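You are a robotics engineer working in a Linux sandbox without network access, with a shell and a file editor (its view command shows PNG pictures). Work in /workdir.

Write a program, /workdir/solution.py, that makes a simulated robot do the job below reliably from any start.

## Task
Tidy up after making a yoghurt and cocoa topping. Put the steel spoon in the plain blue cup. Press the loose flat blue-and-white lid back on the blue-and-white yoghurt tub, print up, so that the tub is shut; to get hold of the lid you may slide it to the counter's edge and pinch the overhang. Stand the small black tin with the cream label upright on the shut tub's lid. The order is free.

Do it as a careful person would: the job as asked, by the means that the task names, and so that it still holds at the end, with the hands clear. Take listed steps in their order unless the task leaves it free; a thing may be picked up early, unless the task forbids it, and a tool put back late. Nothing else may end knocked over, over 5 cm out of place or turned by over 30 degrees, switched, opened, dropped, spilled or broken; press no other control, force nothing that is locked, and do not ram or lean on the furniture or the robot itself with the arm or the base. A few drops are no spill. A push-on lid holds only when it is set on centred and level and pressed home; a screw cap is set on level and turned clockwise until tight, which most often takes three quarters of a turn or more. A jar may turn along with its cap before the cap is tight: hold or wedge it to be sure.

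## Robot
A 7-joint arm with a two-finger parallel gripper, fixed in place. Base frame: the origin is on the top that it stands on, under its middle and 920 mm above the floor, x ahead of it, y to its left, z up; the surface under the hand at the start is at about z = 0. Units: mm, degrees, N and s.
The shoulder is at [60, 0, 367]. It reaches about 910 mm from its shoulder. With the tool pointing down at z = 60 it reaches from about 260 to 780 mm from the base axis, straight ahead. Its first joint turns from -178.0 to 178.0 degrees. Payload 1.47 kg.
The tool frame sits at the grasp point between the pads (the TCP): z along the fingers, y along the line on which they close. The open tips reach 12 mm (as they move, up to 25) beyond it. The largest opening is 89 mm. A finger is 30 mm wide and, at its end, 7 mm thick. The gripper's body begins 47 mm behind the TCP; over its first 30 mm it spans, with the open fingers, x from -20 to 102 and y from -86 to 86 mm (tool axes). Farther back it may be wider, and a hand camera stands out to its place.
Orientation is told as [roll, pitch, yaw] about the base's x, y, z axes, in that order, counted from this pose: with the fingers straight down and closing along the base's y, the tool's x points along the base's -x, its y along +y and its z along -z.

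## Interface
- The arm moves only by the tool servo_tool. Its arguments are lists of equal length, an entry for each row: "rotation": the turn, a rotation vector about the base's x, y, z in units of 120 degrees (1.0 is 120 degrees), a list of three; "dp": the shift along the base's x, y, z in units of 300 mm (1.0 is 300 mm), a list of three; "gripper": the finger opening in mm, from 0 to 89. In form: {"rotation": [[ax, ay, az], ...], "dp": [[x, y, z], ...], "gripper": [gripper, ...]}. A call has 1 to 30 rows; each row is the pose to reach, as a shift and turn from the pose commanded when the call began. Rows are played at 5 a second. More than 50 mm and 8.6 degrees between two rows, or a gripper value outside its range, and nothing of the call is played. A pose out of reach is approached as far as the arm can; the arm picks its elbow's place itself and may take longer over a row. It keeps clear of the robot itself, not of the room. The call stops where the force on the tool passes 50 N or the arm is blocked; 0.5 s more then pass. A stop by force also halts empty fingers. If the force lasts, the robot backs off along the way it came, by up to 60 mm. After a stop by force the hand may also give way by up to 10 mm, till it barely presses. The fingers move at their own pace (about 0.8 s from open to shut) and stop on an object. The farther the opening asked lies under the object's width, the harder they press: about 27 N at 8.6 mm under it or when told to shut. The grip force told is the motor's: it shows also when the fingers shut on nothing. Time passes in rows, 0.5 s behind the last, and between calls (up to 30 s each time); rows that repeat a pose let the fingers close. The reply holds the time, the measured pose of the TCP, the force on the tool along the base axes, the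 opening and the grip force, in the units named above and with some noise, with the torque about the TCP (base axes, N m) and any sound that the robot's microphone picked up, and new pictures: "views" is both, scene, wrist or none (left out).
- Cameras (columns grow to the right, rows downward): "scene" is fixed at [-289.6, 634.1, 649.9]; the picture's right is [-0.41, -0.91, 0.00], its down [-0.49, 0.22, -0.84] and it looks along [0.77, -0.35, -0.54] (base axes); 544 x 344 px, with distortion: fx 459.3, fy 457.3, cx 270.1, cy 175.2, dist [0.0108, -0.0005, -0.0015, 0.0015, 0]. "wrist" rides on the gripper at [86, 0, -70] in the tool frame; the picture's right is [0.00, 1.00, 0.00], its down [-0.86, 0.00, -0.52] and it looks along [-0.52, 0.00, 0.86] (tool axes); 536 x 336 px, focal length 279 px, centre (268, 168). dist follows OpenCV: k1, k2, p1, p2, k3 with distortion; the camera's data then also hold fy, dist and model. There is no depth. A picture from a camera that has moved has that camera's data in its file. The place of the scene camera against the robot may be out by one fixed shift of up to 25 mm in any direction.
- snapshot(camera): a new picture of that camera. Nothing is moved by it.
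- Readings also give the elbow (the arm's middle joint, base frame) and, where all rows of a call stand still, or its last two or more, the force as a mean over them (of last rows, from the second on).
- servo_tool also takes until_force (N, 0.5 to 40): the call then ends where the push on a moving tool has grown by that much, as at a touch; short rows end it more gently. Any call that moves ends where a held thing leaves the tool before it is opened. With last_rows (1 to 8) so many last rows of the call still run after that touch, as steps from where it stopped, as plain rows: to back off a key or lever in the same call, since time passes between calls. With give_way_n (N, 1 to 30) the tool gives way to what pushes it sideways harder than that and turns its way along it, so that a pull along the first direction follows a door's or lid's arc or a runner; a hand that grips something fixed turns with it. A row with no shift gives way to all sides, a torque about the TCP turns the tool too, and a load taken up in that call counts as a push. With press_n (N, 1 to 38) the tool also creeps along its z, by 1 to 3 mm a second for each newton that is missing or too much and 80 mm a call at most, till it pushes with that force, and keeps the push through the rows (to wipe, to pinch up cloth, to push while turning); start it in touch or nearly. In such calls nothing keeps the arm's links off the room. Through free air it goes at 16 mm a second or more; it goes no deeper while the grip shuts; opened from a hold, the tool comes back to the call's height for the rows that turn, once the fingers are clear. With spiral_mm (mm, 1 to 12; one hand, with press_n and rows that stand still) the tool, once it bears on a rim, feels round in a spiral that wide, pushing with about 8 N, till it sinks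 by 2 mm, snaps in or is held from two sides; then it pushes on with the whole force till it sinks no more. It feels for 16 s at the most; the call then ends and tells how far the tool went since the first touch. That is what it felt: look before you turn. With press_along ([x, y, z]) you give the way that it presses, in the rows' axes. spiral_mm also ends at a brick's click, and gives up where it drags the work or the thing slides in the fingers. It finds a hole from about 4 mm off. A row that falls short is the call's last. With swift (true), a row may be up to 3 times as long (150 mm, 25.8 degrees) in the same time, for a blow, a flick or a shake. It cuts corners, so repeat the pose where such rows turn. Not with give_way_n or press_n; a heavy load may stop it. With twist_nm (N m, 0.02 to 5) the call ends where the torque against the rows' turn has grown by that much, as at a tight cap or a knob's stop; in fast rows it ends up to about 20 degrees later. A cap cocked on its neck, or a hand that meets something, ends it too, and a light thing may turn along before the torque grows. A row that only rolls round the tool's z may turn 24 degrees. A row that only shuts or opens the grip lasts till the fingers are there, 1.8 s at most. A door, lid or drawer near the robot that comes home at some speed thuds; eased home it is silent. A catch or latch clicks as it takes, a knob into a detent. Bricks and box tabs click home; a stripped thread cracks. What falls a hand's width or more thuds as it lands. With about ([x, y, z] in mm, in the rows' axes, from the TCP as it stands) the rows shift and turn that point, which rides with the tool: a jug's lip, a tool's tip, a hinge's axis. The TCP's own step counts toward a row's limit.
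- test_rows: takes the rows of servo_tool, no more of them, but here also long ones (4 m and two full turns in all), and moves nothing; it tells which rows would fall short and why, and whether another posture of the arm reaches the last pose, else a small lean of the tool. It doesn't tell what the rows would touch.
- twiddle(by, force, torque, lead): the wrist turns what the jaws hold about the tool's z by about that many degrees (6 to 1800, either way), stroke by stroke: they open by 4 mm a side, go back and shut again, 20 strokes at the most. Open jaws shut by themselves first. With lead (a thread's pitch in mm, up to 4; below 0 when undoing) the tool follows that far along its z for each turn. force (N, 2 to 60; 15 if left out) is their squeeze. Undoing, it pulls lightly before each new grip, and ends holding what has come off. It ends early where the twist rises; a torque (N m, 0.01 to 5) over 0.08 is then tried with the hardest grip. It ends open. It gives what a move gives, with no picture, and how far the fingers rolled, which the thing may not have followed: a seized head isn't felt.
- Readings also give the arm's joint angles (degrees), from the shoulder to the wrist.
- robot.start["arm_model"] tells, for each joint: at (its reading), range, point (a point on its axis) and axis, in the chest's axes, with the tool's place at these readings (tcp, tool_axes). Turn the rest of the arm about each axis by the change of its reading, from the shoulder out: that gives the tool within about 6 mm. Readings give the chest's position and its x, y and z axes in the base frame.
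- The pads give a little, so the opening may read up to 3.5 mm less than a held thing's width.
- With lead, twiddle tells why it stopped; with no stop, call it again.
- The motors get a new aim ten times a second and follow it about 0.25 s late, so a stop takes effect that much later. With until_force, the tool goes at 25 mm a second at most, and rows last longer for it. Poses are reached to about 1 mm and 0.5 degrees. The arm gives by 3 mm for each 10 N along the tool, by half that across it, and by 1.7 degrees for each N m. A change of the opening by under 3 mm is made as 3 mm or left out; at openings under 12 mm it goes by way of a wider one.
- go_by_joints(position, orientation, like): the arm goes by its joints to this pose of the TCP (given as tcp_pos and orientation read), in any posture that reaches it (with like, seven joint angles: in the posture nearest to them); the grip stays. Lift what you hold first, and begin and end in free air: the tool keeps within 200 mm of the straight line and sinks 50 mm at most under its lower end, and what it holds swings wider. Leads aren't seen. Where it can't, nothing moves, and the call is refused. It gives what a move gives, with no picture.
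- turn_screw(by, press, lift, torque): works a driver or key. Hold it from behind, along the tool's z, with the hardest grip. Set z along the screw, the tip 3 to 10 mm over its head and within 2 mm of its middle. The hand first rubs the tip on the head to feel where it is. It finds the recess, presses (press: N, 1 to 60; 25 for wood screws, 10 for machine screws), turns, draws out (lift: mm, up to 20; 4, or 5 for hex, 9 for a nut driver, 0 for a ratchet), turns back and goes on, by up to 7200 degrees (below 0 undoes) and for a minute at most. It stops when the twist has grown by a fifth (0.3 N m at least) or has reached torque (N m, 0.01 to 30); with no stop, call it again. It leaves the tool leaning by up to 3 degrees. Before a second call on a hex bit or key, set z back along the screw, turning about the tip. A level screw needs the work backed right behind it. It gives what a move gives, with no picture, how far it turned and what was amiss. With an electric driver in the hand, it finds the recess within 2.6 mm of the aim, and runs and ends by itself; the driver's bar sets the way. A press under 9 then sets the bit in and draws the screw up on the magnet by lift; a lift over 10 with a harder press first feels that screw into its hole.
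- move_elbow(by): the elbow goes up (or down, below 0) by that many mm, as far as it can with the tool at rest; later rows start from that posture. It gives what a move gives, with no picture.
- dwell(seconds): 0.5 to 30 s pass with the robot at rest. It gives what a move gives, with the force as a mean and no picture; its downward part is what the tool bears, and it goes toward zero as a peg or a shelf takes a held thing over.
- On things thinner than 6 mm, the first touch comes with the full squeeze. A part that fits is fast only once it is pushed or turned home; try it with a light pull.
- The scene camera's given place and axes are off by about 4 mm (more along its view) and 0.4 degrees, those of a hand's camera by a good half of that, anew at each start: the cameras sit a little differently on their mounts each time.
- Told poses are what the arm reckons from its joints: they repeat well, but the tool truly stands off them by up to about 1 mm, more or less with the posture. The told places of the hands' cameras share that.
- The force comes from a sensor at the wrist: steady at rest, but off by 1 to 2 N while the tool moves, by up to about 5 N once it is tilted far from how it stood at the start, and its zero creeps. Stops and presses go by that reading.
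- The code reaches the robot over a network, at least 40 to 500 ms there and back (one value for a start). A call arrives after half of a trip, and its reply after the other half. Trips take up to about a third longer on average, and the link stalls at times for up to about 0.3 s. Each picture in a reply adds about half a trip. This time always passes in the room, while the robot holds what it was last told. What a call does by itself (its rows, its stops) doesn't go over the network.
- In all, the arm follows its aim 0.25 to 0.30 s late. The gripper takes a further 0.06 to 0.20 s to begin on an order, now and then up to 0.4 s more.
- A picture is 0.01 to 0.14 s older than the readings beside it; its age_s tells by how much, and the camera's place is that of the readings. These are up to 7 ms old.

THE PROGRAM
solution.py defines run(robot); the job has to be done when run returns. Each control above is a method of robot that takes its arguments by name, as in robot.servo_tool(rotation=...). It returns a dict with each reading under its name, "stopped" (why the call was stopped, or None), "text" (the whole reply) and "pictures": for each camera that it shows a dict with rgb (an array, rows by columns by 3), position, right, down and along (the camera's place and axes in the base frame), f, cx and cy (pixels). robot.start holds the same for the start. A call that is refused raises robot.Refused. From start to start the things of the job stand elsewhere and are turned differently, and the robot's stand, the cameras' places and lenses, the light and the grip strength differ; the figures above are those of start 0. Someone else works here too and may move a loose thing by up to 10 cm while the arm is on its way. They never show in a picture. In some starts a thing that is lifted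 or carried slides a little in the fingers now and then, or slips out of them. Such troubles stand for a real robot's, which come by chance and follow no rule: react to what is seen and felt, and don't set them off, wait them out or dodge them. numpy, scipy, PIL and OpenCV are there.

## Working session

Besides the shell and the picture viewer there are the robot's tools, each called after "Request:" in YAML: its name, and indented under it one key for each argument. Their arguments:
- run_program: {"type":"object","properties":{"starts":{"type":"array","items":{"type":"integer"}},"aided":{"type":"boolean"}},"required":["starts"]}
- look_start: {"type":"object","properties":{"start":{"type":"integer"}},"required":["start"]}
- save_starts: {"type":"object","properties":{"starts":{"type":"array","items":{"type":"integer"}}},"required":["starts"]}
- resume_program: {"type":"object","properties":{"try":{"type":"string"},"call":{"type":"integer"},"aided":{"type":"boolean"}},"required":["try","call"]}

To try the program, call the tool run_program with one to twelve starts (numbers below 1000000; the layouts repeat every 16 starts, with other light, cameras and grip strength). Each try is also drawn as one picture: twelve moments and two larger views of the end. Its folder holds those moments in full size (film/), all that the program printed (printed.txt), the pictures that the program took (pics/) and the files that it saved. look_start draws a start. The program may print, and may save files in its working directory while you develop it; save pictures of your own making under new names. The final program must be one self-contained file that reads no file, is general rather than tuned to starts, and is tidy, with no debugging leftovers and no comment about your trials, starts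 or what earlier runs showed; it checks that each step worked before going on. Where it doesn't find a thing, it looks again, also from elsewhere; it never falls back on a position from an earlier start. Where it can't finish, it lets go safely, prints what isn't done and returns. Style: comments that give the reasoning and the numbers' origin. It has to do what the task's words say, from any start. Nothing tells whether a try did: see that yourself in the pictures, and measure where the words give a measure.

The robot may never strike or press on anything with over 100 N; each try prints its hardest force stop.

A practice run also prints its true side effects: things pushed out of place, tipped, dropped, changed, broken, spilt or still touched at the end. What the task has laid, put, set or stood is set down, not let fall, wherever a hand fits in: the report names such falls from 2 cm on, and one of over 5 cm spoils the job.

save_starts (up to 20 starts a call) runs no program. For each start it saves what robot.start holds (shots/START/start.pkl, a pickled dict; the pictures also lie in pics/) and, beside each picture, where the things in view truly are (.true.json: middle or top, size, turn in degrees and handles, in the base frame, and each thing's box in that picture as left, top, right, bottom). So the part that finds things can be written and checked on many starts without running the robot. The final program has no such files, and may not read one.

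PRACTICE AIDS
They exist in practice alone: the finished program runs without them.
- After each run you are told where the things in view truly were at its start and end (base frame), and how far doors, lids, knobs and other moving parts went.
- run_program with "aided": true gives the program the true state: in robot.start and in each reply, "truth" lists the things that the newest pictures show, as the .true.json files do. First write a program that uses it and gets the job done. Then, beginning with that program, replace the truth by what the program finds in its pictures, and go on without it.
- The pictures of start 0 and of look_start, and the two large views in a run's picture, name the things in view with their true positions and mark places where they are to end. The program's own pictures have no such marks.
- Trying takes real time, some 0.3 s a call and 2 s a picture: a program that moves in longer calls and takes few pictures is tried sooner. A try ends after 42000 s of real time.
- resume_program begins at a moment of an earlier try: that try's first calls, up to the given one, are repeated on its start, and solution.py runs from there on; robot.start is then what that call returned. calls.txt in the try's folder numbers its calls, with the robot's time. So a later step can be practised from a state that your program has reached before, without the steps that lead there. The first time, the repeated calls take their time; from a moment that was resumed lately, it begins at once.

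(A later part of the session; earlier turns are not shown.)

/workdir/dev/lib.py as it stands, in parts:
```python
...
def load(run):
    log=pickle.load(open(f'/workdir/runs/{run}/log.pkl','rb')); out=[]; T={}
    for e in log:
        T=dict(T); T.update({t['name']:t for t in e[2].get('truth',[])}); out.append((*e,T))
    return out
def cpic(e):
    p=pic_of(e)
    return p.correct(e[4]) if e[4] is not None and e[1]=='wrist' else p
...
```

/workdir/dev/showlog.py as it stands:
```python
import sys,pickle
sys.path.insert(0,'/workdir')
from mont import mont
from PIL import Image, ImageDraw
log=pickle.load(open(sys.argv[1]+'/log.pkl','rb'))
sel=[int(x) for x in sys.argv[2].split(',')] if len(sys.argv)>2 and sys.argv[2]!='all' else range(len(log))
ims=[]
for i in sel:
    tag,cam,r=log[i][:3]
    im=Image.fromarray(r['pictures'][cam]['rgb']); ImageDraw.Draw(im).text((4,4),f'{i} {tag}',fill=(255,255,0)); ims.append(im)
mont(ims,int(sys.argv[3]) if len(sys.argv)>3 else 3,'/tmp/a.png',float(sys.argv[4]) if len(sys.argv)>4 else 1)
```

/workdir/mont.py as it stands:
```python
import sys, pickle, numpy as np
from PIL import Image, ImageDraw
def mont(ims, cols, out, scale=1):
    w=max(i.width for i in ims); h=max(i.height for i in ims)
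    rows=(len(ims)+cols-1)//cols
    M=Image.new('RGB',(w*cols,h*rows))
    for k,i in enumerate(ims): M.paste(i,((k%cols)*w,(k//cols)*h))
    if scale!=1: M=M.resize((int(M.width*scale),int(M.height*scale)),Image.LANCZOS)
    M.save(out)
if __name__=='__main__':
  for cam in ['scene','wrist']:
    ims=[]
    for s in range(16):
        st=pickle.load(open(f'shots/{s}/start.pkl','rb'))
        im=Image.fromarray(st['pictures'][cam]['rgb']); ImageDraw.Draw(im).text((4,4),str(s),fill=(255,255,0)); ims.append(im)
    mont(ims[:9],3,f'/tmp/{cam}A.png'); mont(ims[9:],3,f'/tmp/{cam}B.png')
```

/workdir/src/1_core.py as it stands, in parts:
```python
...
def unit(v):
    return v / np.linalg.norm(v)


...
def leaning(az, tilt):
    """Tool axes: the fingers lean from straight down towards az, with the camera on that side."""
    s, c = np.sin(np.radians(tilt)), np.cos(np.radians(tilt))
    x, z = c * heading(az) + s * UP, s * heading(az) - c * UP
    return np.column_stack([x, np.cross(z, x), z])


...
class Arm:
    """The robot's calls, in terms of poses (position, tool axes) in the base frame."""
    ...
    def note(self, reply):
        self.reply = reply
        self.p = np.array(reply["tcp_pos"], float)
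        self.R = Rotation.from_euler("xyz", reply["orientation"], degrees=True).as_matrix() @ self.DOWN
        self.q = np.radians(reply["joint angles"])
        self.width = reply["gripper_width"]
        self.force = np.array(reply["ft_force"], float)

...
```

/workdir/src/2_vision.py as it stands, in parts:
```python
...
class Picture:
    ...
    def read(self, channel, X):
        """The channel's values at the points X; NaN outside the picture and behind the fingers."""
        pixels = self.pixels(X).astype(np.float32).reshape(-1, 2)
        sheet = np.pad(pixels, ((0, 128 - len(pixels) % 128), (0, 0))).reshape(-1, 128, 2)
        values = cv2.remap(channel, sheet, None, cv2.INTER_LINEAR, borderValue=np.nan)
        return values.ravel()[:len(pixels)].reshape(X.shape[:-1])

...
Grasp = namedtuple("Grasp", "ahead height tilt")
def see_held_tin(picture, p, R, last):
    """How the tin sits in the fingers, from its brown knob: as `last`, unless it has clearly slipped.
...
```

```bash
cd /workdir && grep -n "^1[3-5][0-9] \|grasp\|plans the tin" runs/071_start81/trace.txt | sed -n 1,45p | cut -c1-260; grep -n "def see_held_tin" -A60 src/2_vision.py; cat dev/lib.py
```

```text
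181:130 feel<stow_spoon t 321.4 [618.2, 540.0, 114.9] F [-0.2, -0.4, 0.3] w 4.0 q [  30   64   14   70   76   26 -114] stopped in row 17: the force on the tool changed by as much    [cupping spoon [617 534  74] tilt 55 yaw -99.0]
182:131 grip<let_go<stow_spoon t 323.1 [617.9, 540.4, 115.0] F [0.0, 0.3, -0.2] w 30.0 q [  30   64   14   70   76   26 -114]   
183:132 move<leave<let_go<stow_spoon t 324.7 [612.1, 504.7, 147.5] F [0.2, 0.0, -0.2] w 30.0 q [  26   55   16   81   77   27 -116]   
184:133 move<leave<let_go<stow_spoon t 327.5 [608.1, 474.8, 309.9] F [0.0, 0.0, -0.3] w 30.0 q [ 24  33  12  90  66  35 -99]   
185:134 jump<view<find<spoon_in_cup<stow_spoon t 330.6 [583.4, 477.0, 315.9] F [0.5, 0.2, -0.4] w 30.0 q [42 28  1 94 -1 28  0]   
186:135 grip<view<find<spoon_in_cup<stow_spoon t 332.4 [583.5, 477.0, 315.6] F [0.1, 0.1, 0.1] w 88.8 q [42 28  1 94 -1 28  0]   
187:136 view<find<spoon_in_cup<stow_spoon PIC 32 
191:137 jump<view<find<tin_on_tub<stand_tin t 337.2 [718.3, 399.9, 314.7] F [-0.1, 0.0, -0.3] w 88.8 q [32 41 -2 72  2 36 -1]   
192:138 view<find<tin_on_tub<stand_tin PIC 33 
194:139 jump<view<find<stand_tin t 341.8 [447.8, 477.6, 315.2] F [0.1, 0.2, -0.2] w 88.8 q [ 51  11   0 118   0  20   0]   
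195:140 view<find<stand_tin PIC 34 
198:    plans the tin [(52.7, [-4.0, 8.0, 57.0, 36.0, 245.0]), (52.8, [-4.0, 8.0, 57.0, 36.0, 245.0]), (53.1, [-4.0, 8.0, 57.0, 36.0, 290.0]), (53.2, [-4.0, 8.0, 57.0, 36.0, 290.0])] [ 40.  53.  -5.  63. -31.  41.  62.] cam [ 0.98 -0.48 -0.85  0.03 -0.2   0.05
199:141 jump<stand_tin t 348.8 [656.3, 425.7, 309.4] F [0.3, 0.1, 0.2] w 88.8 q [ 46  37  -7  79 -32  43  66]   
200:142 grip<stand_tin t 351.0 [655.2, 426.7, 310.5] F [0.0, 0.4, 0.1] w 84.0 q [ 46  37  -7  79 -32  43  66]   
201:143 can_follow<stand_tin every row is in reach
202:144 move<visit<stand_tin t 354.1 [696.0, 423.0, 141.1] F [0.2, 0.4, 0.3] w 84.0 q [ 44  58 -10  71 -34  29  72]   
203:145 glance<stand_tin PIC 35 
205:146 move<visit<stand_tin t 357.1 [711.6, 422.2, 97.6] F [0.3, 0.5, 0.1] w 84.0 q [ 42  66 -10  63 -33  28  71]   
206:147 glance<stand_tin PIC 36 
208:148 feel<creep<stand_tin t 361.6 [741.4, 420.1, 57.1] F [0.4, 0.2, 0.1] w 84.0 q [ 39  80  -8  45 -30  32  66]   
209:149 grip<take<stand_tin t 363.7 [741.4, 420.1, 57.2] F [0.5, 0.6, 0.0] w 69.2 q [ 39  80  -8  45 -30  32  66]    [cocoa tin [750 420  43] tilt 0 yaw 58.0] [cocoa tin lid [750 420 100] tilt 0 yaw 58.0]
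210:150 move<visit<stand_tin t 364.9 [741.9, 420.1, 86.8] F [0.3, 0.4, -0.6] w 69.2 q [ 39  75  -8  50 -31  32  66]    [cocoa tin [751 419  72] tilt 1 yaw 59.0] [cocoa tin lid [750 420 130] tilt 1 yaw 59.0]
211:151 move<visit<stand_tin t 367.5 [721.0, 422.7, 245.4] F [0.4, 0.3, -1.2] w 69.2 q [ 41  53  -6  63 -29  41  61]    [cocoa tin [716 423 216] tilt 32 yaw 62.0] [cocoa tin lid [746 421 265] tilt 32 yaw 62.0]
212:152 sight_grasp<set_tin_down<stand_tin PIC 37 
213:    grasp [ 8. 57. 36.]
214:153 can_follow<carry<set_tin_down<stand_tin every row is in reach
215:154 move<visit<carry<set_tin_down<stand_tin t 373.8 [439.9, 347.7, 244.7] F [0.4, 0.4, -0.8] w 69.2 q [ 66   9 -15 127 -51  40 106]    [cocoa tin [435 349 215] tilt 32 yaw 51.0] [cocoa tin lid [464 341 264] tilt 32 yaw 51.0]
216:155 glance<set_tin_down<stand_tin PIC 38  [cocoa tin lid [465 341 264] tilt 32 yaw 51.0]
218:156 move<visit<set_tin_down<stand_tin t 377.5 [462.2, 506.8, 219.8] F [0.5, 0.4, -0.9] w 69.2 q [ 68  36  -9  92 -40  50 102]    [cocoa tin [457 508 190] tilt 31 yaw 52.0] [cocoa tin lid [487 501 239] tilt 31 yaw 52.0]
219:157 feel<set_tin_down<stand_tin t 381.1 [462.8, 507.2, 196.9] F [0.6, 0.5, 0.6] w 69.2 q [ 68  38  -9  92 -41  48 103] stopped in row 14: the force on the tool changed by as much    [cocoa tin [458 509 167] tilt 31 yaw 52.0] [cocoa tin lid [487 501 217] ti
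220:158 sight_grasp<set_tin_down<stand_tin PIC 39 
221:    grasp [ 8. 57. 36.]
223:159 move<leave<recover t 383.9 [462.0, 506.8, 219.7] F [0.2, 0.2, -0.9] w 69.2 q [ 68  36  -8  91 -40  51 101]    [cocoa tin [457 508 190] tilt 32 yaw 52.0] [cocoa tin lid [486 501 239] tilt 32 yaw 52.0]
242:    plans the tin [(49.5, [-3.0, 8.0, 57.0, 36.0, 245.0]), (49.6, [-3.0, 8.0, 57.0, 36.0, 245.0]), (50.4, [-3.0, 8.0, 57.0, 36.0, 290.0]), (50.5, [-3.0, 8.0, 57.0, 36.0, 290.0])] [ 44.  46.  -8.  75. -32.  36.  66.] cam [ 0.98 -0.48 -0.85  0.03 -0.2   0.05
256:186 sight_grasp<set_tin_down<stand_tin PIC 44  [cocoa tin [691 427 232] tilt 0 yaw 56.0]
257:    grasp [ 8. 57. 36.]
264:192 sight_grasp<set_tin_down<stand_tin PIC 46 
265:    grasp [ 8. 57. 36.]
287:def see_held_tin(picture, p, R, last):
288-    """How the tin sits in the fingers, from its brown knob: as `last`, unless it has clearly slipped.
289-
290-    Between flat pads it can only slide and pivot in their plane. The knob is taken as a stack of
291-    discs, and pixels count where they show it or the black cap: things further off may be brown too.
292-    """
293-    v, u = np.mgrid[0:picture.grey.shape[0]:3, 0:picture.grey.shape[1]:3]
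294-    middle = np.isfinite(picture.blue[v, u]) & (np.abs(u - picture.centre[0]) < 0.55 * picture.focal[0])
295-    black = np.median(picture.blue[v, u][middle & (v > picture.centre[1])])     # the cap fills most of that
296-    brown = ramp(black - picture.blue[v, u][middle], 0.05, 0.17)
297-    eye, rays = (picture.eye - p) @ R, picture.rays(np.stack([u, v], -1)[middle]) @ R
298-    head = [(depth, KNOB_R - 0.2) for depth in np.linspace(0, KNOB_HEAD, 3)]
299-    stem = [(depth, STEM_R) for depth in np.linspace(10, KNOB_H - CAP_H, 5)]
300-    depths, radii = np.array(head + stem + [(KNOB_H - CAP_H, CAP_R - 2)]).T[..., None]
301-
302-    def misfit(x, softness, trust):
303-        ahead, height, tilt, aside = x
304-        axes = leaning(0, tilt)     # its rows are the tin's axes in the tool frame
305-        discs = [ahead, aside, KNOB_H - height] @ axes - depths * axes[2] - eye
306-        hits = ((discs @ axes[2])[:, None] / (rays @ axes[2]))[..., None] * rays
307-        inside = 0.5 + 0.5 * np.tanh((radii - np.linalg.norm(hits - discs[:, None], axis=-1)) / softness)
308-        return np.append((inside[:-1].max(0) - brown) * inside.max(0), trust * (ahead - last.ahead))
309-
310-    def fit(x, *settings):
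311-        return least_squares(misfit, x, args=settings, x_scale=[1, 1, 2, 1], max_nfev=25)
312-
313-    # Seen along its axis the head hides the stem, so at first the tin is trusted to pivot in place.
314-    # It either stays, or sinks and leans away till its cap rests on the fingers.
315-    starts = np.array([*last, 0]) + [[0, 0, 0, 0], [0, 10, 15, 0]]
316-    found = min((fit(fit(x, 3, 0.4).x, 0.6, 0.4) for x in starts), key=lambda found: found.cost)
317-    if np.abs(found.x[:3] - last).max() < 5:
318-        return last
319-    found = fit(found.x, 0.6, 0.05)
320-    ahead, height, tilt, aside = found.x
321-    return Grasp(ahead, height, tilt) if found.cost < 16 and abs(aside) < 5 and 45 < height < 85 and tilt < 97 else last
322-
323-
324-def ridge(left, middle, right):
325-    return ramp(contrast(middle, np.maximum(left, right)), 0.03, 0.2)
326-
327-
328-def bright_strips(picture, middle, half):
329-    """The middles and ways of the strips, as wide and long as the spoon's handle, that show best."""
330-    steps = np.arange(-half, half + 1, 2.0)
331-    size, centre = len(steps), (len(steps) - 1) / 2
332-    plan = picture.read(picture.grey, middle + np.stack(np.broadcast_arrays(steps, steps[:, None], 0), -1))
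333-    found = []
334-    for az in range(0, 180, 3):
335-        turn = cv2.getRotationMatrix2D((centre, centre), az, 1)
336-        turned = cv2.warpAffine(plan, turn, (size, size), borderValue=np.nan)
337-        strip = cv2.blur(np.nan_to_num(ridge(np.roll(turned, 4, 0), turned, np.roll(turned, -4, 0))), (61, 3))
338-        _, score, _, (u, v) = cv2.minMaxLoc(strip)
339-        found.append((score, middle + steps[u] * heading(az) + steps[v] * heading(az + 90), heading(az)))
340-    peaks = [b for a, b, c in zip(found[-1:] + found, found, found[1:] + found) if b[0] >= max(a[0], c[0], 0.3)]
341-    return [peak[1:] for peak in sorted(peaks, key=lambda peak: -peak[0])[:5]]
342-
343-
344-def see_spoon(picture, near=None, within=380.0):
345-    """The handle is a bright strip, with a free end and a bowl. Gives the bowl and the handle's way.
346-
347-    The handle is looked for first, because the bowl mirrors the room and may hardly show.
import warnings,glob,types,sys,os
warnings.simplefilter('ignore')
for _f in sorted(glob.glob('/workdir/src/[1-9]*.py')): exec(compile(open(_f).read(),_f,'exec'))
sys.path.insert(0,'/workdir')
from dev.data import *
def pic_of(e,load=()):
    if e[1]!='wrist': return Picture(e[2]['pictures'][e[1]])
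    a=Arm.__new__(Arm); a.note(e[3]); a.camera_error=np.zeros(6); a.robot=types.SimpleNamespace(snapshot=lambda camera:e[2]); return a.picture()
def true_place(T,n):
    nm={'lid':'lid','tub':'dairy tub','cup':'bean cup','tin':'cocoa tin','spoon':'cupping spoon'}[n]; t=T[nm]; p=np.array(t['centre'])
    if n=='spoon': p=p+heading(t['yaw'])*(86-BOWL_R)
    return p
SEE=dict(lid=see_lid,tub=see_tub,cup=see_cup,tin=see_tin,spoon=see_spoon)
def load(run):
    log=pickle.load(open(f'/workdir/runs/{run}/log.pkl','rb')); out=[]; T={}
    for e in log:
        T=dict(T); T.update({t['name']:t for t in e[2].get('truth',[])}); out.append((*e,T))
    return out
def cpic(e):
    p=pic_of(e)
    return p.correct(e[4]) if e[4] is not None and e[1]=='wrist' else p
def overlay(e,pts,scale=3,crop=None):
    pic=cpic(e); im=cv2.resize(np.array(e[2]['pictures'][e[1]]['rgb']),None,fx=scale,fy=scale,interpolation=cv2.INTER_CUBIC); allp=[]
    for X,col in pts:
        for u,v in pic.pixels(np.reshape(X,(-1,3))):
            cv2.circle(im,(int((u+.5)*scale),int((v+.5)*scale)),1,col,-1); allp.append((u,v))
    if crop:
        c=(np.mean(allp,0)*scale).astype(int); im=np.pad(im,((crop,crop),(crop,crop),(0,0)))[c[1]:c[1]+2*crop,c[0]:c[0]+2*crop]
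    return im
def state(run,upto=None,done=('lid',)):
    """Job rebuilt offline from a run's pictures (things placed by the truth at picture `upto`)."""
    L=load(run); upto=len(L) if upto is None else upto; S=int(run.split('start')[1])%16
    start=pickle.load(open(f'/workdir/shots/{S}/start.pkl','rb'))
    job=Job(types.SimpleNamespace(start=start,Refused=KeyError)); err=[e[4] for e in L if e[4] is not None][-1]
    def known(T):
        job.known.clear(); job.room.things.clear()
        for n in SEE:
            c=true_place(T,n); z={'lid':LID_H if c[2]<10 else SHUT_H,'tub':TUB_H,'cup':CUP_H,'tin':KNOB_H+SHUT_H*(c[2]>100),'spoon':6}[n]
            job.remember(n,Sighting(1.0,at(c,z),UP if n=='lid' else -heading(T['cupping spoon']['yaw']) if n=='spoon' else None))
    first=[e for e in L if 'survey<get_bearings' in e[0] or 'calibrate' in e[0]]
    pics=[pic_of(e).correct(err) for e in first]; known(first[-1][5])
    job.room.edge=Edge(pics,job.known['lid'].p); job.room.clutter=Clutter(job.room.edge); job.take_stock(pics,[])
    for e in L[:upto]:
        if 'view<find' in e[0]: known(e[5]); job.take_stock([cpic(e)],[])
    job.arm.note(L[upto-1][3]); job.done=set(done); job.L=L
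    return job
def map_of(job,out='/tmp/a.png'):
    c=job.room.clutter; im=np.dstack([np.where(c.field<0,200,0),np.where(c.bare,90,0),np.where(c.dark.any(0),90,0)]).astype(np.uint8); im=cv2.resize(im,None,fx=2,fy=2,interpolation=cv2.INTER_NEAREST)
    cell=lambda X:tuple(((at(X,0)-c.corner)@c.axes.T/c.CELL*2)[::-1].astype(int).tolist())
    for n,parts in job.room.things.items():
        for p,r,top in parts: cv2.circle(im,cell(p),int(r/c.CELL*2),(255,255,0),1)
    for n,t in job.L[-1][5].items():
        if 'size' in t and n in('recipe block','coffee box','kettle'):
            h=heading(t['yaw']); k=np.cross(UP,h); s=np.array(t['size'])/2
            cv2.polylines(im,[np.array([cell(np.array(t['centre'])+a*s[0]*h+b*s[1]*k) for a,b in((1,1),(1,-1),(-1,-1),(-1,1))])],True,(255,255,255),1)
    Image.fromarray(im[::-1]).save(out)
def explain(job,stop,q,routes):
    P=job.planner; routes=[r._replace(stops=[stop]+r.stops) for r in routes]; S=P.sample(routes); T=[P.hand_risk(*s) for s in S]
    q=np.tile(q,(len(routes),1)); A=[]
    for p,R,_ in S:
        q,miss,ag=P.kin.solve(q,p,R,5); t=P.room.risk(*arm_balls(*P.kin.forward(q)[2:])); t={'arm '+k:v for k,v in t.items()}
        t['reach']=np.where(miss<2,.5/(ag+.01),np.inf); t['limits']=30*np.exp(-np.degrees(np.minimum(q-P.kin.limits[:,0],P.kin.limits[:,1]-q).min(1))/8); A.append(t)
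    T=[{**a,**b} for a,b in zip(T,A)]
    for i,r in enumerate(routes):
        print(np.round(r.choice[:4]),{n:(round(float(max(t[n][i] for t in T)),1),int(np.argmax([t[n][i] for t in T]))) for n in T[0] if max(t[n][i] for t in T)>3},len(S),[s.p.round().tolist() for s in r.stops[1:3]])
class _Halt(BaseException): pass
def replay(run_name,upto):
    """Runs the program on a run's recorded replies, up to (not including) call `upto`; gives the Job."""
    U=pickle.Unpickler(open(f'/workdir/runs/{run_name}/log.pkl','rb')); U.load(); start,calls=U.load(); jobs=[]
    class R:
        Refused=type('Refused',(Exception,),{}); n=0
        def __getattr__(s,k):
            def call(**kw):
                s.n+=1
                if s.n>=upto: raise _Halt()
                kind,r=calls[s.n-1]
                if kind!=k: print('diverged at',s.n,kind,k); raise _Halt()
                if r is None: raise s.Refused()
                return r
            return call
    r=R(); r.start=start; init=Job.__init__
    Job.__init__=lambda s,r:(init(s,r),jobs.append(s))[0]
    try: run(r)
    except _Halt: pass
    Job.__init__=init; jobs[0].L=load(run_name)
    return jobs[0]
def explain_entry(job,routes):
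    P=job.planner; S=P.sample(routes); which,q=P.postures(np.arange(len(routes)),S[0],job.arm.q); q0=q; A=[]; Q=[]
    for p,R,st in S:
        q,miss,ag=P.kin.solve(q,p[which],R[which],5); t=P.room.risk(*arm_balls(*P.kin.forward(q)[2:])); t={'arm '+k:v for k,v in t.items()}
        t['reach']=np.where(miss<2,.5/(ag+.01),np.inf); t['miss']=miss*3; t['limits']=30*np.exp(-np.degrees(np.minimum(q-P.kin.limits[:,0],P.kin.limits[:,1]-q).min(1))/8); A.append({**t,**P.hand_risk(p[which],R[which],st._replace(load=[st.load[w] for w in which]))}); Q.append(q)
    for i,w in enumerate(which):
        print(np.round(routes[w].choice[:4]),np.degrees(q0[i]).round(),np.degrees(q[i]).round(),{n:(round(float(max(t[n][i] for t in A)),1),int(np.argmax([t[n][i] for t in A]))) for n in A[0] if max(t[n][i] for t in A)>3},len(S))
```

```bash
cd /workdir && python dev/showlog.py runs/071_start81 37,38,39,44 2 1.4; grep -n "def tin_stops" -B6 -A50 src/4_routes.py; ls dev
```

```text
84-
85-
86-def tin_balls(grasp):
87-    return [(*([grasp.ahead, 0, z - grasp.height] @ leaning(0, grasp.tilt)), CAP_R) for z in (28, 60)]
88-
89-
90:def tin_stops(tin, az, grasp, carry_z):
91-    """Takes the tin by its body, from the side and above: the knob would only lift its loose cap."""
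92-    R, opening = leaning(az, grasp.tilt), 84.0
93-    grip = tin - grasp.ahead * heading(az) + (grasp.height - KNOB_H) * UP
94-    before = grip - 80 * R[:, 2]
95-    approach = [Stop(p, R, opening) for p in (at(before - 40 * heading(az), TRAVEL_Z), before + 20 * UP, grip - 50 * R[:, 2])]
96-    lifted = [Stop(p, R, 2 * TIN_R, ("tin", "counter") + ("lid", "tub") * int(tin[2] > SHUT_H + CAP_H), tin_balls(grasp))
97-              for p in (grip + 30 * UP, at(grip - 20 * heading(az), carry_z))]
98-    return approach + [Stop(grip, R, opening, ("tin",))] + lifted
99-
100-
101-def stack_stops(lid, az, tilt, side, carry_z, grasp):
102-    """Stops aside, where the camera sees the lid past the tin. Then sets the tin's foot down on the
103-    lid's middle, and draws the open fingers back along themselves."""
104-    R, view = leaning(az, tilt), leaning(az, tilt - CAMERA_LEAN)
105-    sight = view @ [-0.25, 0.68 * side, 1]      # half way between the cap's outline and the picture's edge
106-    look = lid + sight * (carry_z + R[2] @ CAMERA_AT - lid[2]) / sight[2] - R @ CAMERA_AT
107-    down = lid - R @ ([grasp.ahead, 0, -grasp.height] @ leaning(0, grasp.tilt))
108-    down += TIN_R * np.sin(np.radians(grasp.tilt - tilt)) * UP
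109-    carried = [Stop(p, R, 2 * TIN_R, ("tin", "lid", "tub"), tin_balls(grasp)) for p in (look, down + 50 * UP, down)]
110-    free = at(down, lid[2] + TIN_GRIP)
111-    away = free - 85 * R[:, 2]
112-    return carried + [Stop(p, R, OPEN, ("tin",)) for p in (free, away, at(away - 20 * heading(az), TRAVEL_Z + 30))]
113-
114-
115-def slide_stops(spoon, az, tilt, shift):
116-    """The shut finger tips bear on the middle of the spoon and draw it along the counter."""
117-    middle = spoon.p + (SPOON_L / 2 - BOWL_R) * spoon.way + 2 * UP
118-    before, after = (press_stops(p, az, tilt, ("spoon", "counter")) for p in (middle, middle + shift))
119-    touch = before[-1]
120-    load = [(*((c - touch.p) @ touch.R), radius) for c, radius, _ in shapes("spoon", spoon)]
121-    return before + [after[-1]._replace(load=load)] + after[-2::-1]
122-
123-
124-def spoon_stops(spoon, askew, turn, carry_z):
125-    """Takes the handle from above, with the camera towards its end: tilting then lowers the bowl.
126-
127-    A turn after the lift sends the hand the long way round, where the wrist's range bars the short one.
128-    """
129-    R, turned = (leaning(azimuth(spoon.way) + askew + more, 0) for more in (0, turn))
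130-    grip = at(spoon.p + SPOON_GRIP * spoon.way, tip_reach(SPOON_OPENING) + 1)
131-    approach = [Stop(p, R, SPOON_OPENING, ("spoon", "counter"))
132-                for p in (at(grip - 10 * spoon.way, TRAVEL_Z), at(grip - 10 * spoon.way, 170), grip + 42 * UP, grip)]
133-    return approach + [Stop(at(grip, carry_z), axes, 4.0, ("spoon", "counter"), SPOON_BALLS) for axes in (R, turned)]
134-
135-
136-BOWL_HELD = np.array([-SPOON_GRIP, 0.0, 18.0])      # in the tool frame; it lay on the counter so
137-SPOON_BALLS = [(*BOWL_HELD, BOWL_R)] + [(x, 0, 22, 7) for x in (-70, -45, -20, 25, 45)]
138-
139-
140-def dip_stops(cup, az, tilt, aside, carry_z):
base0.py
cam.py
data.py
ev1.py
ev10.py
ev11.py
ev12.py
ev2.py
ev3.py
ev4.py
ev5.py
ev6.py
ev7.py
ev8.py
ev9.py
exp.log
exp1.py
exp2.py
exp3.py
exp4.py
exp5.py
exp6.py
exp7.i
exp7.py
exp7.txt
exp8.py
exp9.py
exp_head.py
hand.py
held_57.pkl
held_60.pkl
held_62.pkl
incup.pkl
kin0.py
layouts.py
lib.py
mc.py
mk.sh
queue.json
showlog.py
src_bak1
src_bak2
state_57.pkl
state_60.pkl
state_62.pkl
sub.py
sum.py
t1.py
t2.py
tr.sh
trace.py
tt.sh
```

View /tmp/a.png

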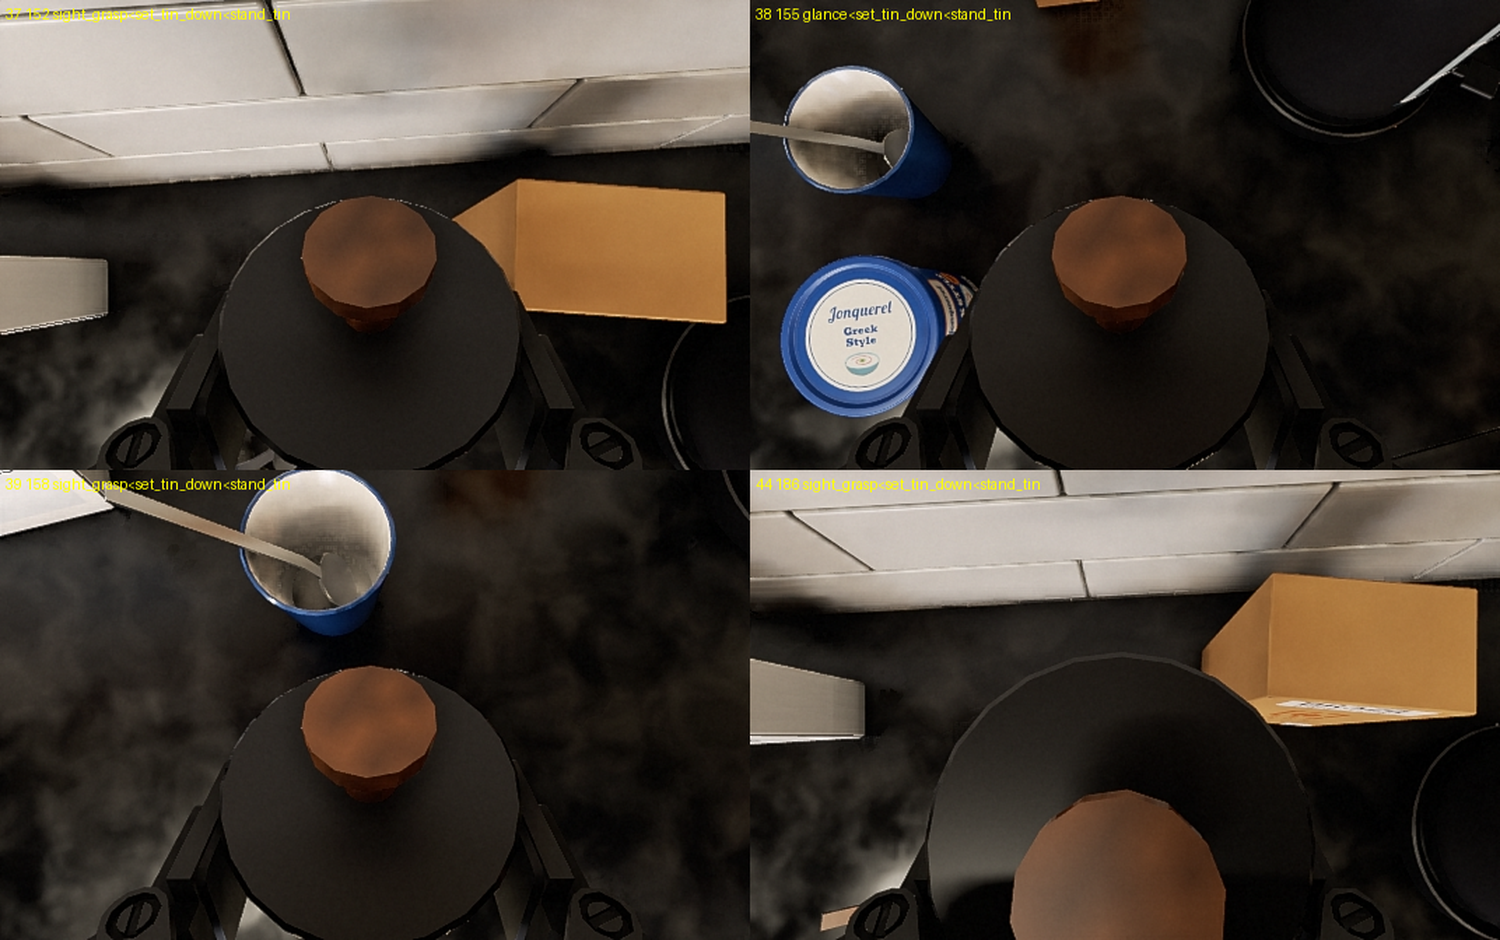

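```bash
cd /workdir && cat dev/ev12.py | head -40; cat dev/trace.py; ls runs | wc -l; du -sh runs
```

```text
exec(open('/workdir/dev/lib.py').read())
src=open('/workdir/src/2_vision.py').read(); old=src[src.index('def best_places'):src.index('def steepest_fall')]
new=old.replace('''    return sorted(zip(scores[peaks], places[peaks]), key=lambda peak: -peak[0])[:count]
''','''    found = []
    for score, place in sorted(zip(scores[peaks], places[peaks]), key=lambda peak: -peak[0])[:count]:
        weights = np.maximum(scores - 0.7 * score, 0) * (np.linalg.norm(places - place, axis=-1) < 10)
        found.append((score, np.tensordot(weights, places, 2) / weights.sum()))
    return found
''')
F={}
for k,v in (('old',old),('new',new)): exec(v); F[k]=best_places
out={}
for d in sorted(sum([glob.glob(f'/workdir/runs/{p}_*') for p in sys.argv[1:]],[])):
    try: L=load(os.path.basename(d))
    except Exception as e: continue
    for i,e in enumerate(L):
        if e[1]!='wrist' or 'glance' not in e[0] and 'view<find' not in e[0]: continue
        if 'glance' in e[0]:
            n='lid' if any(w in e[0] for w in('push_lid','cover_tub','set_tin_down')) else 'tin' if 'stand_tin' in e[0] else 'cup'
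            names=[n]
        else: names=['lid','tub','cup','tin']
        pic=cpic(e); T=e[5]
        for n in names:
            c=true_place(T,n); c=at(c,{'lid':LID_H if c[2]<10 else SHUT_H,'tub':TUB_H,'cup':CUP_H,'tin':KNOB_H+SHUT_H*(c[2]>100)}[n])
            if n=='tub' and T['lid']['centre'][2]>20: continue
            if n=='lid' and apart(c,T['cocoa tin']['centre'])<60: continue
            u=np.abs(pic.pixels(c)-pic.centre)
            if 'glance' not in e[0] and u.max()>70 or u[0]>250 or u[1]>160 or pic.grain(c)<0: continue
            r={}
            for k in F:
                best_places=F[k]
                s=best(SEE[n](pic,near=c,within=130),0)
                r[k]=(s.score,apart(s.p,c)) if s else (0,99)
                out.setdefault((n,'glance' in e[0],k),[]).append(r[k])
            if abs(r['old'][0]-r['new'][0])>0.15: print(os.path.basename(d),i,e[0],n,np.round(r['old'],2),np.round(r['new'],2),flush=True)
for k,v in sorted(out.items()):
    v=np.array(v); print(k,len(v),'score',np.percentile(v[:,0],[0,2,10,50]).round(2),'err',np.percentile(v[:,1],[50,90,99,100]).round(1))


# ---- practice overlay
import pickle as _pk, time as _tm, traceback as _tb, warnings as _w
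_w.simplefilter('ignore')
_NM={'lid':'lid','tub':'dairy tub','cup':'bean cup','tin':'cocoa tin','spoon':'cupping spoon'}
_fl=lambda c:np.round(np.hstack(c)).tolist() if len(c) else []
class _Spy:
    def __init__(s,r): s.r=r; s.start=r.start; s.Refused=r.Refused; s.log=[]; s.all=[]; s.f=open('trace.txt','w'); s.T={}; s.last=r.start; s.n=0; s.job=None
    def say(s,*a): print(*a,file=s.f); s.f.flush()
    def __getattr__(s,k):
        def call(**kw):
            import sys
            fr=sys._getframe(1); chain=[]
            while fr and fr.f_code.co_name not in('run','_run0'): chain.append(fr.f_code.co_name); fr=fr.f_back
            tag='<'.join(c for c in chain if c not in('_ent','_rec','_sh','_sg','attempt','enter','play','picture','<genexpr>','<lambda>'))
            s.n+=1
            try: r=getattr(s.r,k)(**kw)
            except s.Refused as e: s.all.append((k,None)); s.say(s.n,tag,k,'REFUSED',str(e)[:150]); raise
            ch=''; s.all.append((k,r))
            for t in r.get('truth',[]):
                o=s.T.get(t['name']); s.T[t['name']]=t
                if o and 'tilt' in t and t['name'] in (*_NM.values(),'cocoa tin lid','coffee box','recipe block') and (np.abs(np.subtract(o['centre'],t['centre'])).max()>0 or o['tilt']!=t['tilt']): ch+=f" [{t['name']} {np.array(t['centre']).astype(int)} tilt {t['tilt']} yaw {t['yaw']}]"
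            if k=='snapshot': s.log.append((f'{s.n} {tag}',kw['camera'],r,s.last,None if s.job is None else s.job.arm.camera_error)); s.say(s.n,tag,'PIC',len(s.log)-1,ch)
            elif k=='test_rows': s.say(s.n,tag,r['text'][:120])
            else:
                s.last=r; ex={a:str(b)[:200] for a,b in r.items() if a not in _KN and not a.startswith('stopped in')}
                s.say(s.n,tag,'t',r['t'],r['tcp_pos'],'F',r['ft_force'],'w',r['gripper_width'],'q',np.round(r['joint angles']).astype(int),(r['stopped'] or '')[:60],ex or '',ch)
            return r
        return call
_KN=['stopped','text','t','tcp_pos','orientation','ft_force','wrist_torque','gripper_width','finger_force','joint angles','elbow',"joints allow a turn about the tool's z of",'chest position','chest axes','truth','pictures','stops so far','mean force']
_run0=run; _init0=Job.__init__; _rem0=Job.remember; _ent0=Job.enter; _rec0=Job.recover
def _init(s,r): _init0(s,r); r.job=s
def _rem(s,name,x):
    t=s.robot.T.get(_NM[name]); e=''
    if t:
        p=np.array(t['centre'])+(heading(t['yaw'])*(86-BOWL_R) if name=='spoon' else 0); e=(x.p-p)[:2].round(1)
    s.robot.say('    seen',name,x.p.round(1),'%.2f'%x.score,'err',e); return _rem0(s,name,x)
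def _ent(s,plans,what):
    if 'look' not in what: s.robot.say('    plans',what,[(round(float(p.cost),1),_fl(p.route.choice)) for p in plans[:4]],np.degrees(plans[0].last).round() if plans else '', 'cam',s.arm.camera_error.round(2))
    return _ent0(s,plans,what)
def _rec(s): s.robot.say('    RECOVER',_tb.format_exc().splitlines()[-1]); return _rec0(s)
_sh0=Job.sight_hold
def _sh(s,pic):
    h=_sh0(s,pic); t=s.robot.T['lid'] if s.robot.T else None
    s.robot.say('    hold',h.middle.round(1),h.droop,'' if not t else ('true',((t['centre']-s.arm.p)@s.arm.R).round(1))); return h
Job.sight_hold=_sh
_sg0=Job.sight_grasp
def _sg(s,g):
    h=_sg0(s,g); s.robot.say('    grasp',np.round(h,1)); return h
Job.sight_grasp=_sg
_fs0=Job.foresee
def _fs(s,routes,**ch):
    p=_fs0(s,routes,**ch); s.robot.say('    foresee',list(ch),round(float(p.cost),1),p.route and _fl(p.route.choice),p.sequel and np.round(p.sequel.choice[:4])); return p
Job.foresee=_fs
Job.__init__=_init; Job.remember=_rem; Job.enter=_ent; Job.recover=_rec
def run(robot):
    spy=_Spy(robot)
    try:
        _run0(spy)
    finally:
        spy.say('cpu',_tm.process_time()); f=open('log.pkl','wb'); P=_pk.Pickler(f); P.dump(spy.log); P.dump((dict(robot.start),spy.all)); f.close()
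139
3.6G	runs
```

```bash
cd /workdir && cat > dev/ev13.py <<'EOF'
exec(open('/workdir/dev/lib.py').read())
import re
D=[]
for d in sorted(glob.glob('/workdir/runs/*')):
    if int(os.path.basename(d)[:3])<55: continue
    try: L=load(os.path.basename(d))
    except Exception as e: continue
    tr=open(d+'/trace.txt').read()
    for i,e in enumerate(L):
        if e[1]!='wrist' or 'set_tin_down' not in e[0] and 'sight_grasp' not in e[0]: continue
        T=e[5]
        if 'cocoa tin' not in T or 'cocoa tin lid' not in T: continue
        a=Arm.__new__(Arm); a.note(e[3])
        names=[t['name'] for t in e[2].get('truth',[])]
        c=np.array(T['cocoa tin']['centre'],float); k=np.array(T['cocoa tin lid']['centre'],float)
        ax=unit(k-c)@a.R; tilt=np.degrees(np.arctan2(ax[0],-ax[2]))
        A=leaning(0,tilt); foot=(c-43*unit(k-c)-a.p)@a.R; f=A@foot
        D.append((os.path.basename(d),i,e[:5],(f[0],-f[2],tilt,f[1]),'cocoa tin' in names))
        if T['cocoa tin']['tilt']>3: print(os.path.basename(d),i,e[0],np.round(D[-1][3],1),T['cocoa tin']['tilt'],D[-1][4])
pickle.dump(D,open('/workdir/dev/held_all.pkl','wb')); print(len(D))
EOF
python dev/ev13.py
```

```text
059_start57 5 17 sight_grasp<set_tin_down [ 4.4 70.1 87.5 -0.3] 21 True
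062_start57 8 38 sight_grasp<set_tin_down<stand_tin [ 5.9 71.5 78.3 -3.5] 11 True
063_start62 0 5 sight_grasp<set_tin_down [-1.2 81.1 70.2  3.8] 4 True
065_start57 12 77 sight_grasp<set_tin_down<stand_tin [ 3.6 71.9 88.3 -1.1] 22 True
066_start62 2 17 sight_grasp<set_tin_down [ 5.5 64.  60.7  0. ] 6 True
067_start68 37 147 sight_grasp<set_tin_down<stand_tin [ 3.2 70.3 85.  -1.1] 18 True
068_start79 37 148 sight_grasp<set_tin_down<stand_tin [ 3.  70.3 86.8  0.9] 27 True
071_start81 37 152 sight_grasp<set_tin_down<stand_tin [11.1 70.7 67.4  0.1] 32 True
071_start81 38 155 glance<set_tin_down<stand_tin [11.6 70.8 68.2 -0.3] 32 True
071_start81 39 158 sight_grasp<set_tin_down<stand_tin [11.  71.2 67.2  0.7] 31 True
071_start88 31 120 sight_grasp<set_tin_down<stand_tin [ 8.6 70.6 80.8  0.8] 26 True
116
```

```bash
cd /workdir && cat > dev/ev14.py <<'EOF'
exec(open('/workdir/dev/lib.py').read())
import time
D=pickle.load(open('/workdir/dev/held_all.pkl','rb'))
slipped={('059_start57',5),('062_start57',8),('065_start57',12),('066_start62',2),('067_start68',37),('068_start79',37),('071_start81',37),('071_start81',38),('071_start81',39),('071_start88',31)}
bad=0;n=0;t0=time.time()
for run_,i,e,true,fresh in D:
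    if not fresh: continue
    a=Arm.__new__(Arm); a.note(e[3]); pic=cpic(e)
    if (run_,i) in slipped:
        out=[]
        for tilt in (36,45,54,60,66):
            if tilt>true[2]: continue
            g=see_held_tin(pic,a.p,a.R,Grasp(8,57,tilt)); out.append(np.round(g).astype(int).tolist())
        print(run_,i,np.round(true,1),out,flush=True)
    elif abs(true[1]-57)<3:
        last=Grasp(min((8,13,18),key=lambda x:abs(x-true[0])),57,min((36,45,48,54,60,66),key=lambda x:abs(x-true[2])))
        g=see_held_tin(pic,a.p,a.R,last); n+=1
        if g is not last: bad+=1; print('FALSE',run_,i,np.round(true,1),last,np.round(g,1))
    else:
        last=Grasp(*true[:3]); g=see_held_tin(pic,a.p,a.R,last); print('kept slipped',run_,i,np.round(true,1),g is last, np.round(g,1))
print(n,bad,time.time()-t0)
EOF
python dev/ev14.py
```

```text
059_start57 5 [ 4.4 70.1 87.5 -0.3] [[8, 57, 36], [7, 76, 92], [7, 76, 92], [7, 76, 92], [7, 76, 92]]
kept slipped 059_start57 6 [ 4.4 70.6 87.1 -0.6] True [ 4.4 70.6 87.1]
kept slipped 059_start57 7 [ 4.7 70.5 87.2 -1.1] True [ 4.7 70.5 87.2]
kept slipped 062_start57 0 [ 8.7 73.6 68.9 -4. ] True [ 8.7 73.6 68.9]
kept slipped 062_start57 1 [ 8.9 73.4 68.3 -3.2] True [ 8.9 73.4 68.3]
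kept slipped 062_start57 2 [ 8.4 74.1 68.4 -4.7] True [ 8.4 74.1 68.4]
062_start57 8 [ 5.9 71.5 78.3 -3.5] [[8, 57, 36], [4, 69, 76], [4, 69, 76], [4, 69, 76], [4, 69, 76]]
kept slipped 063_start62 0 [-1.2 81.1 70.2  3.8] True [-1.2 81.1 70.2]
kept slipped 063_start62 1 [-1.5 81.2 69.6  2.6] True [-1.5 81.2 69.6]
kept slipped 063_start62 2 [-1.7 81.  70.7  1.8] True [-1.7 81.  70.7]
kept slipped 063_start62 8 [-25.2 112.4  61.5   0.9] True [-25.2 112.4  61.5]
065_start57 12 [ 3.6 71.9 88.3 -1.1] [[8, 57, 36], [1, 68, 88], [1, 68, 88], [1, 68, 88], [1, 68, 88]]
kept slipped 065_start57 13 [ 3.6 70.9 87.5 -0.2] True [ 3.6 70.9 87.5]
kept slipped 065_start57 14 [ 3.  70.6 88.7 -2. ] True [ 3.  70.6 88.7]
066_start62 2 [ 5.5 64.  60.7  0. ] [[7, 62, 59], [7, 62, 59], [7, 62, 59], [7, 62, 59]]
kept slipped 066_start62 3 [ 5.2 64.3 60.  -0.1] True [ 5.2 64.3 60. ]
kept slipped 066_start62 4 [ 6.1 64.8 60.2 -0.8] True [ 6.1 64.8 60.2]
067_start68 37 [ 3.2 70.3 85.  -1.1] [[8, 57, 36], [7, 75, 87], [7, 75, 87], [6, 73, 86], [6, 73, 86]]
kept slipped 067_start68 38 [ 3.1 70.5 85.2  0.2] True [ 3.1 70.5 85.2]
kept slipped 067_start68 39 [ 3.4 70.8 84.8 -0.1] True [ 3.4 70.8 84.8]
kept slipped 068_start74 36 [ 9.7 60.2 53.4  0.2] True [ 9.7 60.2 53.4]
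068_start79 37 [ 3.  70.3 86.8  0.9] [[3, 71, 87], [3, 71, 87], [3, 71, 87], [3, 71, 87], [3, 71, 87]]
kept slipped 068_start79 38 [ 3.7 69.7 86.7  0.2] True [ 3.7 69.7 86.7]
kept slipped 068_start79 39 [ 3.  69.3 86.5 -0.1] True [ 3.  69.3 86.5]
FALSE 069_start72 40 [ 9.4 57.2 54.2 -0.8] Grasp(ahead=8, height=57, tilt=54) [-0.8 55.3 64.9]
071_start81 37 [11.1 70.7 67.4  0.1] [[8, 57, 36], [10, 69, 68], [10, 69, 68], [10, 69, 68], [10, 69, 68]]
071_start81 38 [11.6 70.8 68.2 -0.3] [[8, 57, 36], [11, 69, 66], [11, 69, 66], [11, 69, 66], [11, 69, 66]]
071_start81 39 [11.  71.2 67.2  0.7] [[8, 57, 36], [10, 69, 67], [10, 69, 67], [10, 69, 67], [10, 69, 67]]
071_start88 31 [ 8.6 70.6 80.8  0.8] [[9, 70, 81], [9, 70, 81], [9, 70, 81], [9, 70, 81], [9, 70, 81]]
kept slipped 071_start88 32 [ 8.6 70.6 80.4  0.7] True [ 8.6 70.6 80.4]
kept slipped 071_start88 33 [ 8.9 71.1 80.4  1.2] True [ 8.9 71.1 80.4]
86 1 281.4028491973877
```

```bash
cd /workdir && grep -n "grasp\|RECOVER" runs/069_start72/trace.txt | cut -c1-200; tail -32 runs/069_start72/trace.txt | cut -c1-230;  python dev/showlog.py runs/069_start72 38,39,40,41 2 1.4
```

```text
187:    RECOVER <run_path>.Trouble: there is no clear way to the tin
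208:151 sight_grasp<set_tin_down<stand_tin PIC 39  [cocoa tin lid [901  -9 288] tilt 0 yaw 106.0]
209:    grasp [ 8. 57. 54.]
216:157 sight_grasp<set_tin_down<stand_tin PIC 41 
217:    grasp [ 8. 57. 54.]
    seen tin [918.4 -10.5 115. ] 0.93 err [-0.6  0.5]
147 feel<creep<stand_tin t 278.5 [910.1, -9.8, 56.8] F [-0.7, -0.1, 0.9] w 84.0 q [  6 102 -23  21  38   5 -13]   
148 grip<take<stand_tin t 280.5 [910.3, -10.0, 57.3] F [-0.1, 0.2, 1.6] w 66.8 q [  6 102 -23  22  38   5 -13]    [cocoa tin [920 -10  43] tilt 0 yaw 106.0] [cocoa tin lid [920 -10 101] tilt 0 yaw 106.0]
149 move<visit<stand_tin t 281.7 [909.9, -9.7, 87.1] F [-0.3, -0.3, 0.3] w 66.8 q [  9  89 -15  38  48   0 -29]    [cocoa tin [919 -10  72] tilt 0 yaw 106.0] [cocoa tin lid [919 -10 130] tilt 0 yaw 106.0]
150 move<visit<stand_tin t 284.1 [891.2, -9.2, 245.2] F [-0.3, 0.0, 0.2] w 66.8 q [ 12  59 -14  68  50   1 -36]    [cocoa tin [900 -10 231] tilt 0 yaw 106.0] [cocoa tin lid [901 -10 288] tilt 0 yaw 106.0]
151 sight_grasp<set_tin_down<stand_tin PIC 39  [cocoa tin lid [901  -9 288] tilt 0 yaw 106.0]
    grasp [ 8. 57. 54.]
152 can_follow<carry<set_tin_down<stand_tin every row is in reach
153 move<visit<carry<set_tin_down<stand_tin t 288.1 [887.2, 160.7, 244.2] F [-0.2, 0.2, 0.4] w 66.8 q [ -2  62  19  57  40  21 -71]    [cocoa tin [895 166 230] tilt 0 yaw 147.0] [cocoa tin lid [895 166 287] tilt 0 yaw 147.0]
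154 glance<set_tin_down<stand_tin PIC 40 
    seen lid [811.8 307.3 113. ] 1.00 err [-0.2  0.3]
155 move<visit<set_tin_down<stand_tin t 291.2 [805.2, 302.4, 220.2] F [-0.5, 0.1, 0.3] w 66.8 q [  7  56  26  77  45   0 -71]    [cocoa tin [812 308 205] tilt 0 yaw 147.0] [cocoa tin lid [813 308 263] tilt 0 yaw 147.0]
156 feel<set_tin_down<stand_tin t 297.6 [806.2, 302.4, 170.3] F [0.1, 0.6, 1.5] w 66.8 q [  4  64  32  74  42  -5 -76] stopped in row 29: the force on the tool changed by as much    [cocoa tin [814 308 156] tilt 0 yaw 147.0] [coco
157 sight_grasp<set_tin_down<stand_tin PIC 41 
    grasp [ 8. 57. 54.]
    seen tin [811.6 307.4 228. ] 1.00 err [-2.4 -0.6]
158 grip<release<set_tin_down<stand_tin t 300.0 [805.7, 301.7, 170.2] F [-0.3, 0.4, 1.2] w 73.2 q [  4  64  32  74  42  -5 -76]    [cocoa tin [813 308 155] tilt 0 yaw 147.0] [cocoa tin lid [813 308 213] tilt 0 yaw 147.0]
159 feel<release<set_tin_down<stand_tin t 300.8 [805.4, 302.9, 170.4] F [-0.5, 0.3, 1.5] w 73.2 q [  4  64  32  74  42  -5 -76]   
160 grip<release<set_tin_down<stand_tin t 302.2 [805.4, 302.9, 170.4] F [-0.5, 0.3, 1.4] w 88.8 q [  4  64  32  74  42  -5 -76]   
161 move<leave<set_tin_down<stand_tin t 303.9 [751.3, 259.7, 219.9] F [-0.2, 0.3, 1.3] w 88.8 q [-13  52  47  97  43 -11 -81]   
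162 move<leave<set_tin_down<stand_tin t 305.9 [736.5, 246.4, 339.0] F [-0.4, 0.2, 1.0] w 88.8 q [ -9  30  36 102  45   3 -68]   
163 jump<view<find<tin_on_tub<stand_tin t 308.2 [776.8, 293.1, 373.7] F [-0.4, 0.0, 1.1] w 88.8 q [22 41  0 63  0 45  0]   
164 view<find<tin_on_tub<stand_tin PIC 42 
    seen tin [813.4 308.2 228. ] 1.00 err [0.4 0.2]
165 jump<view<find<spoon_in_cup<look_over t 311.5 [670.4, 36.3, 316.5] F [-0.2, 0.2, 0.9] w 88.8 q [  6  10  -3 119   1  20  -1]   
166 view<find<spoon_in_cup<look_over PIC 43 
    seen cup [708.6  38.7  85. ] 0.80 err [-0.4  0.7]
    seen cup [708.6  38.7  85. ] 0.80 err [-0.4  0.7]
167 jump<view<find<tin_on_tub<look_over t 315.9 [778.2, 294.1, 373.2] F [-0.3, 0.0, 0.8] w 88.8 q [22 42  0 62  0 46  0]   
168 view<find<tin_on_tub<look_over PIC 44 
    seen tin [813.5 308.3 228. ] 1.00 err [0.5 0.3]
cpu 76.349820935
```

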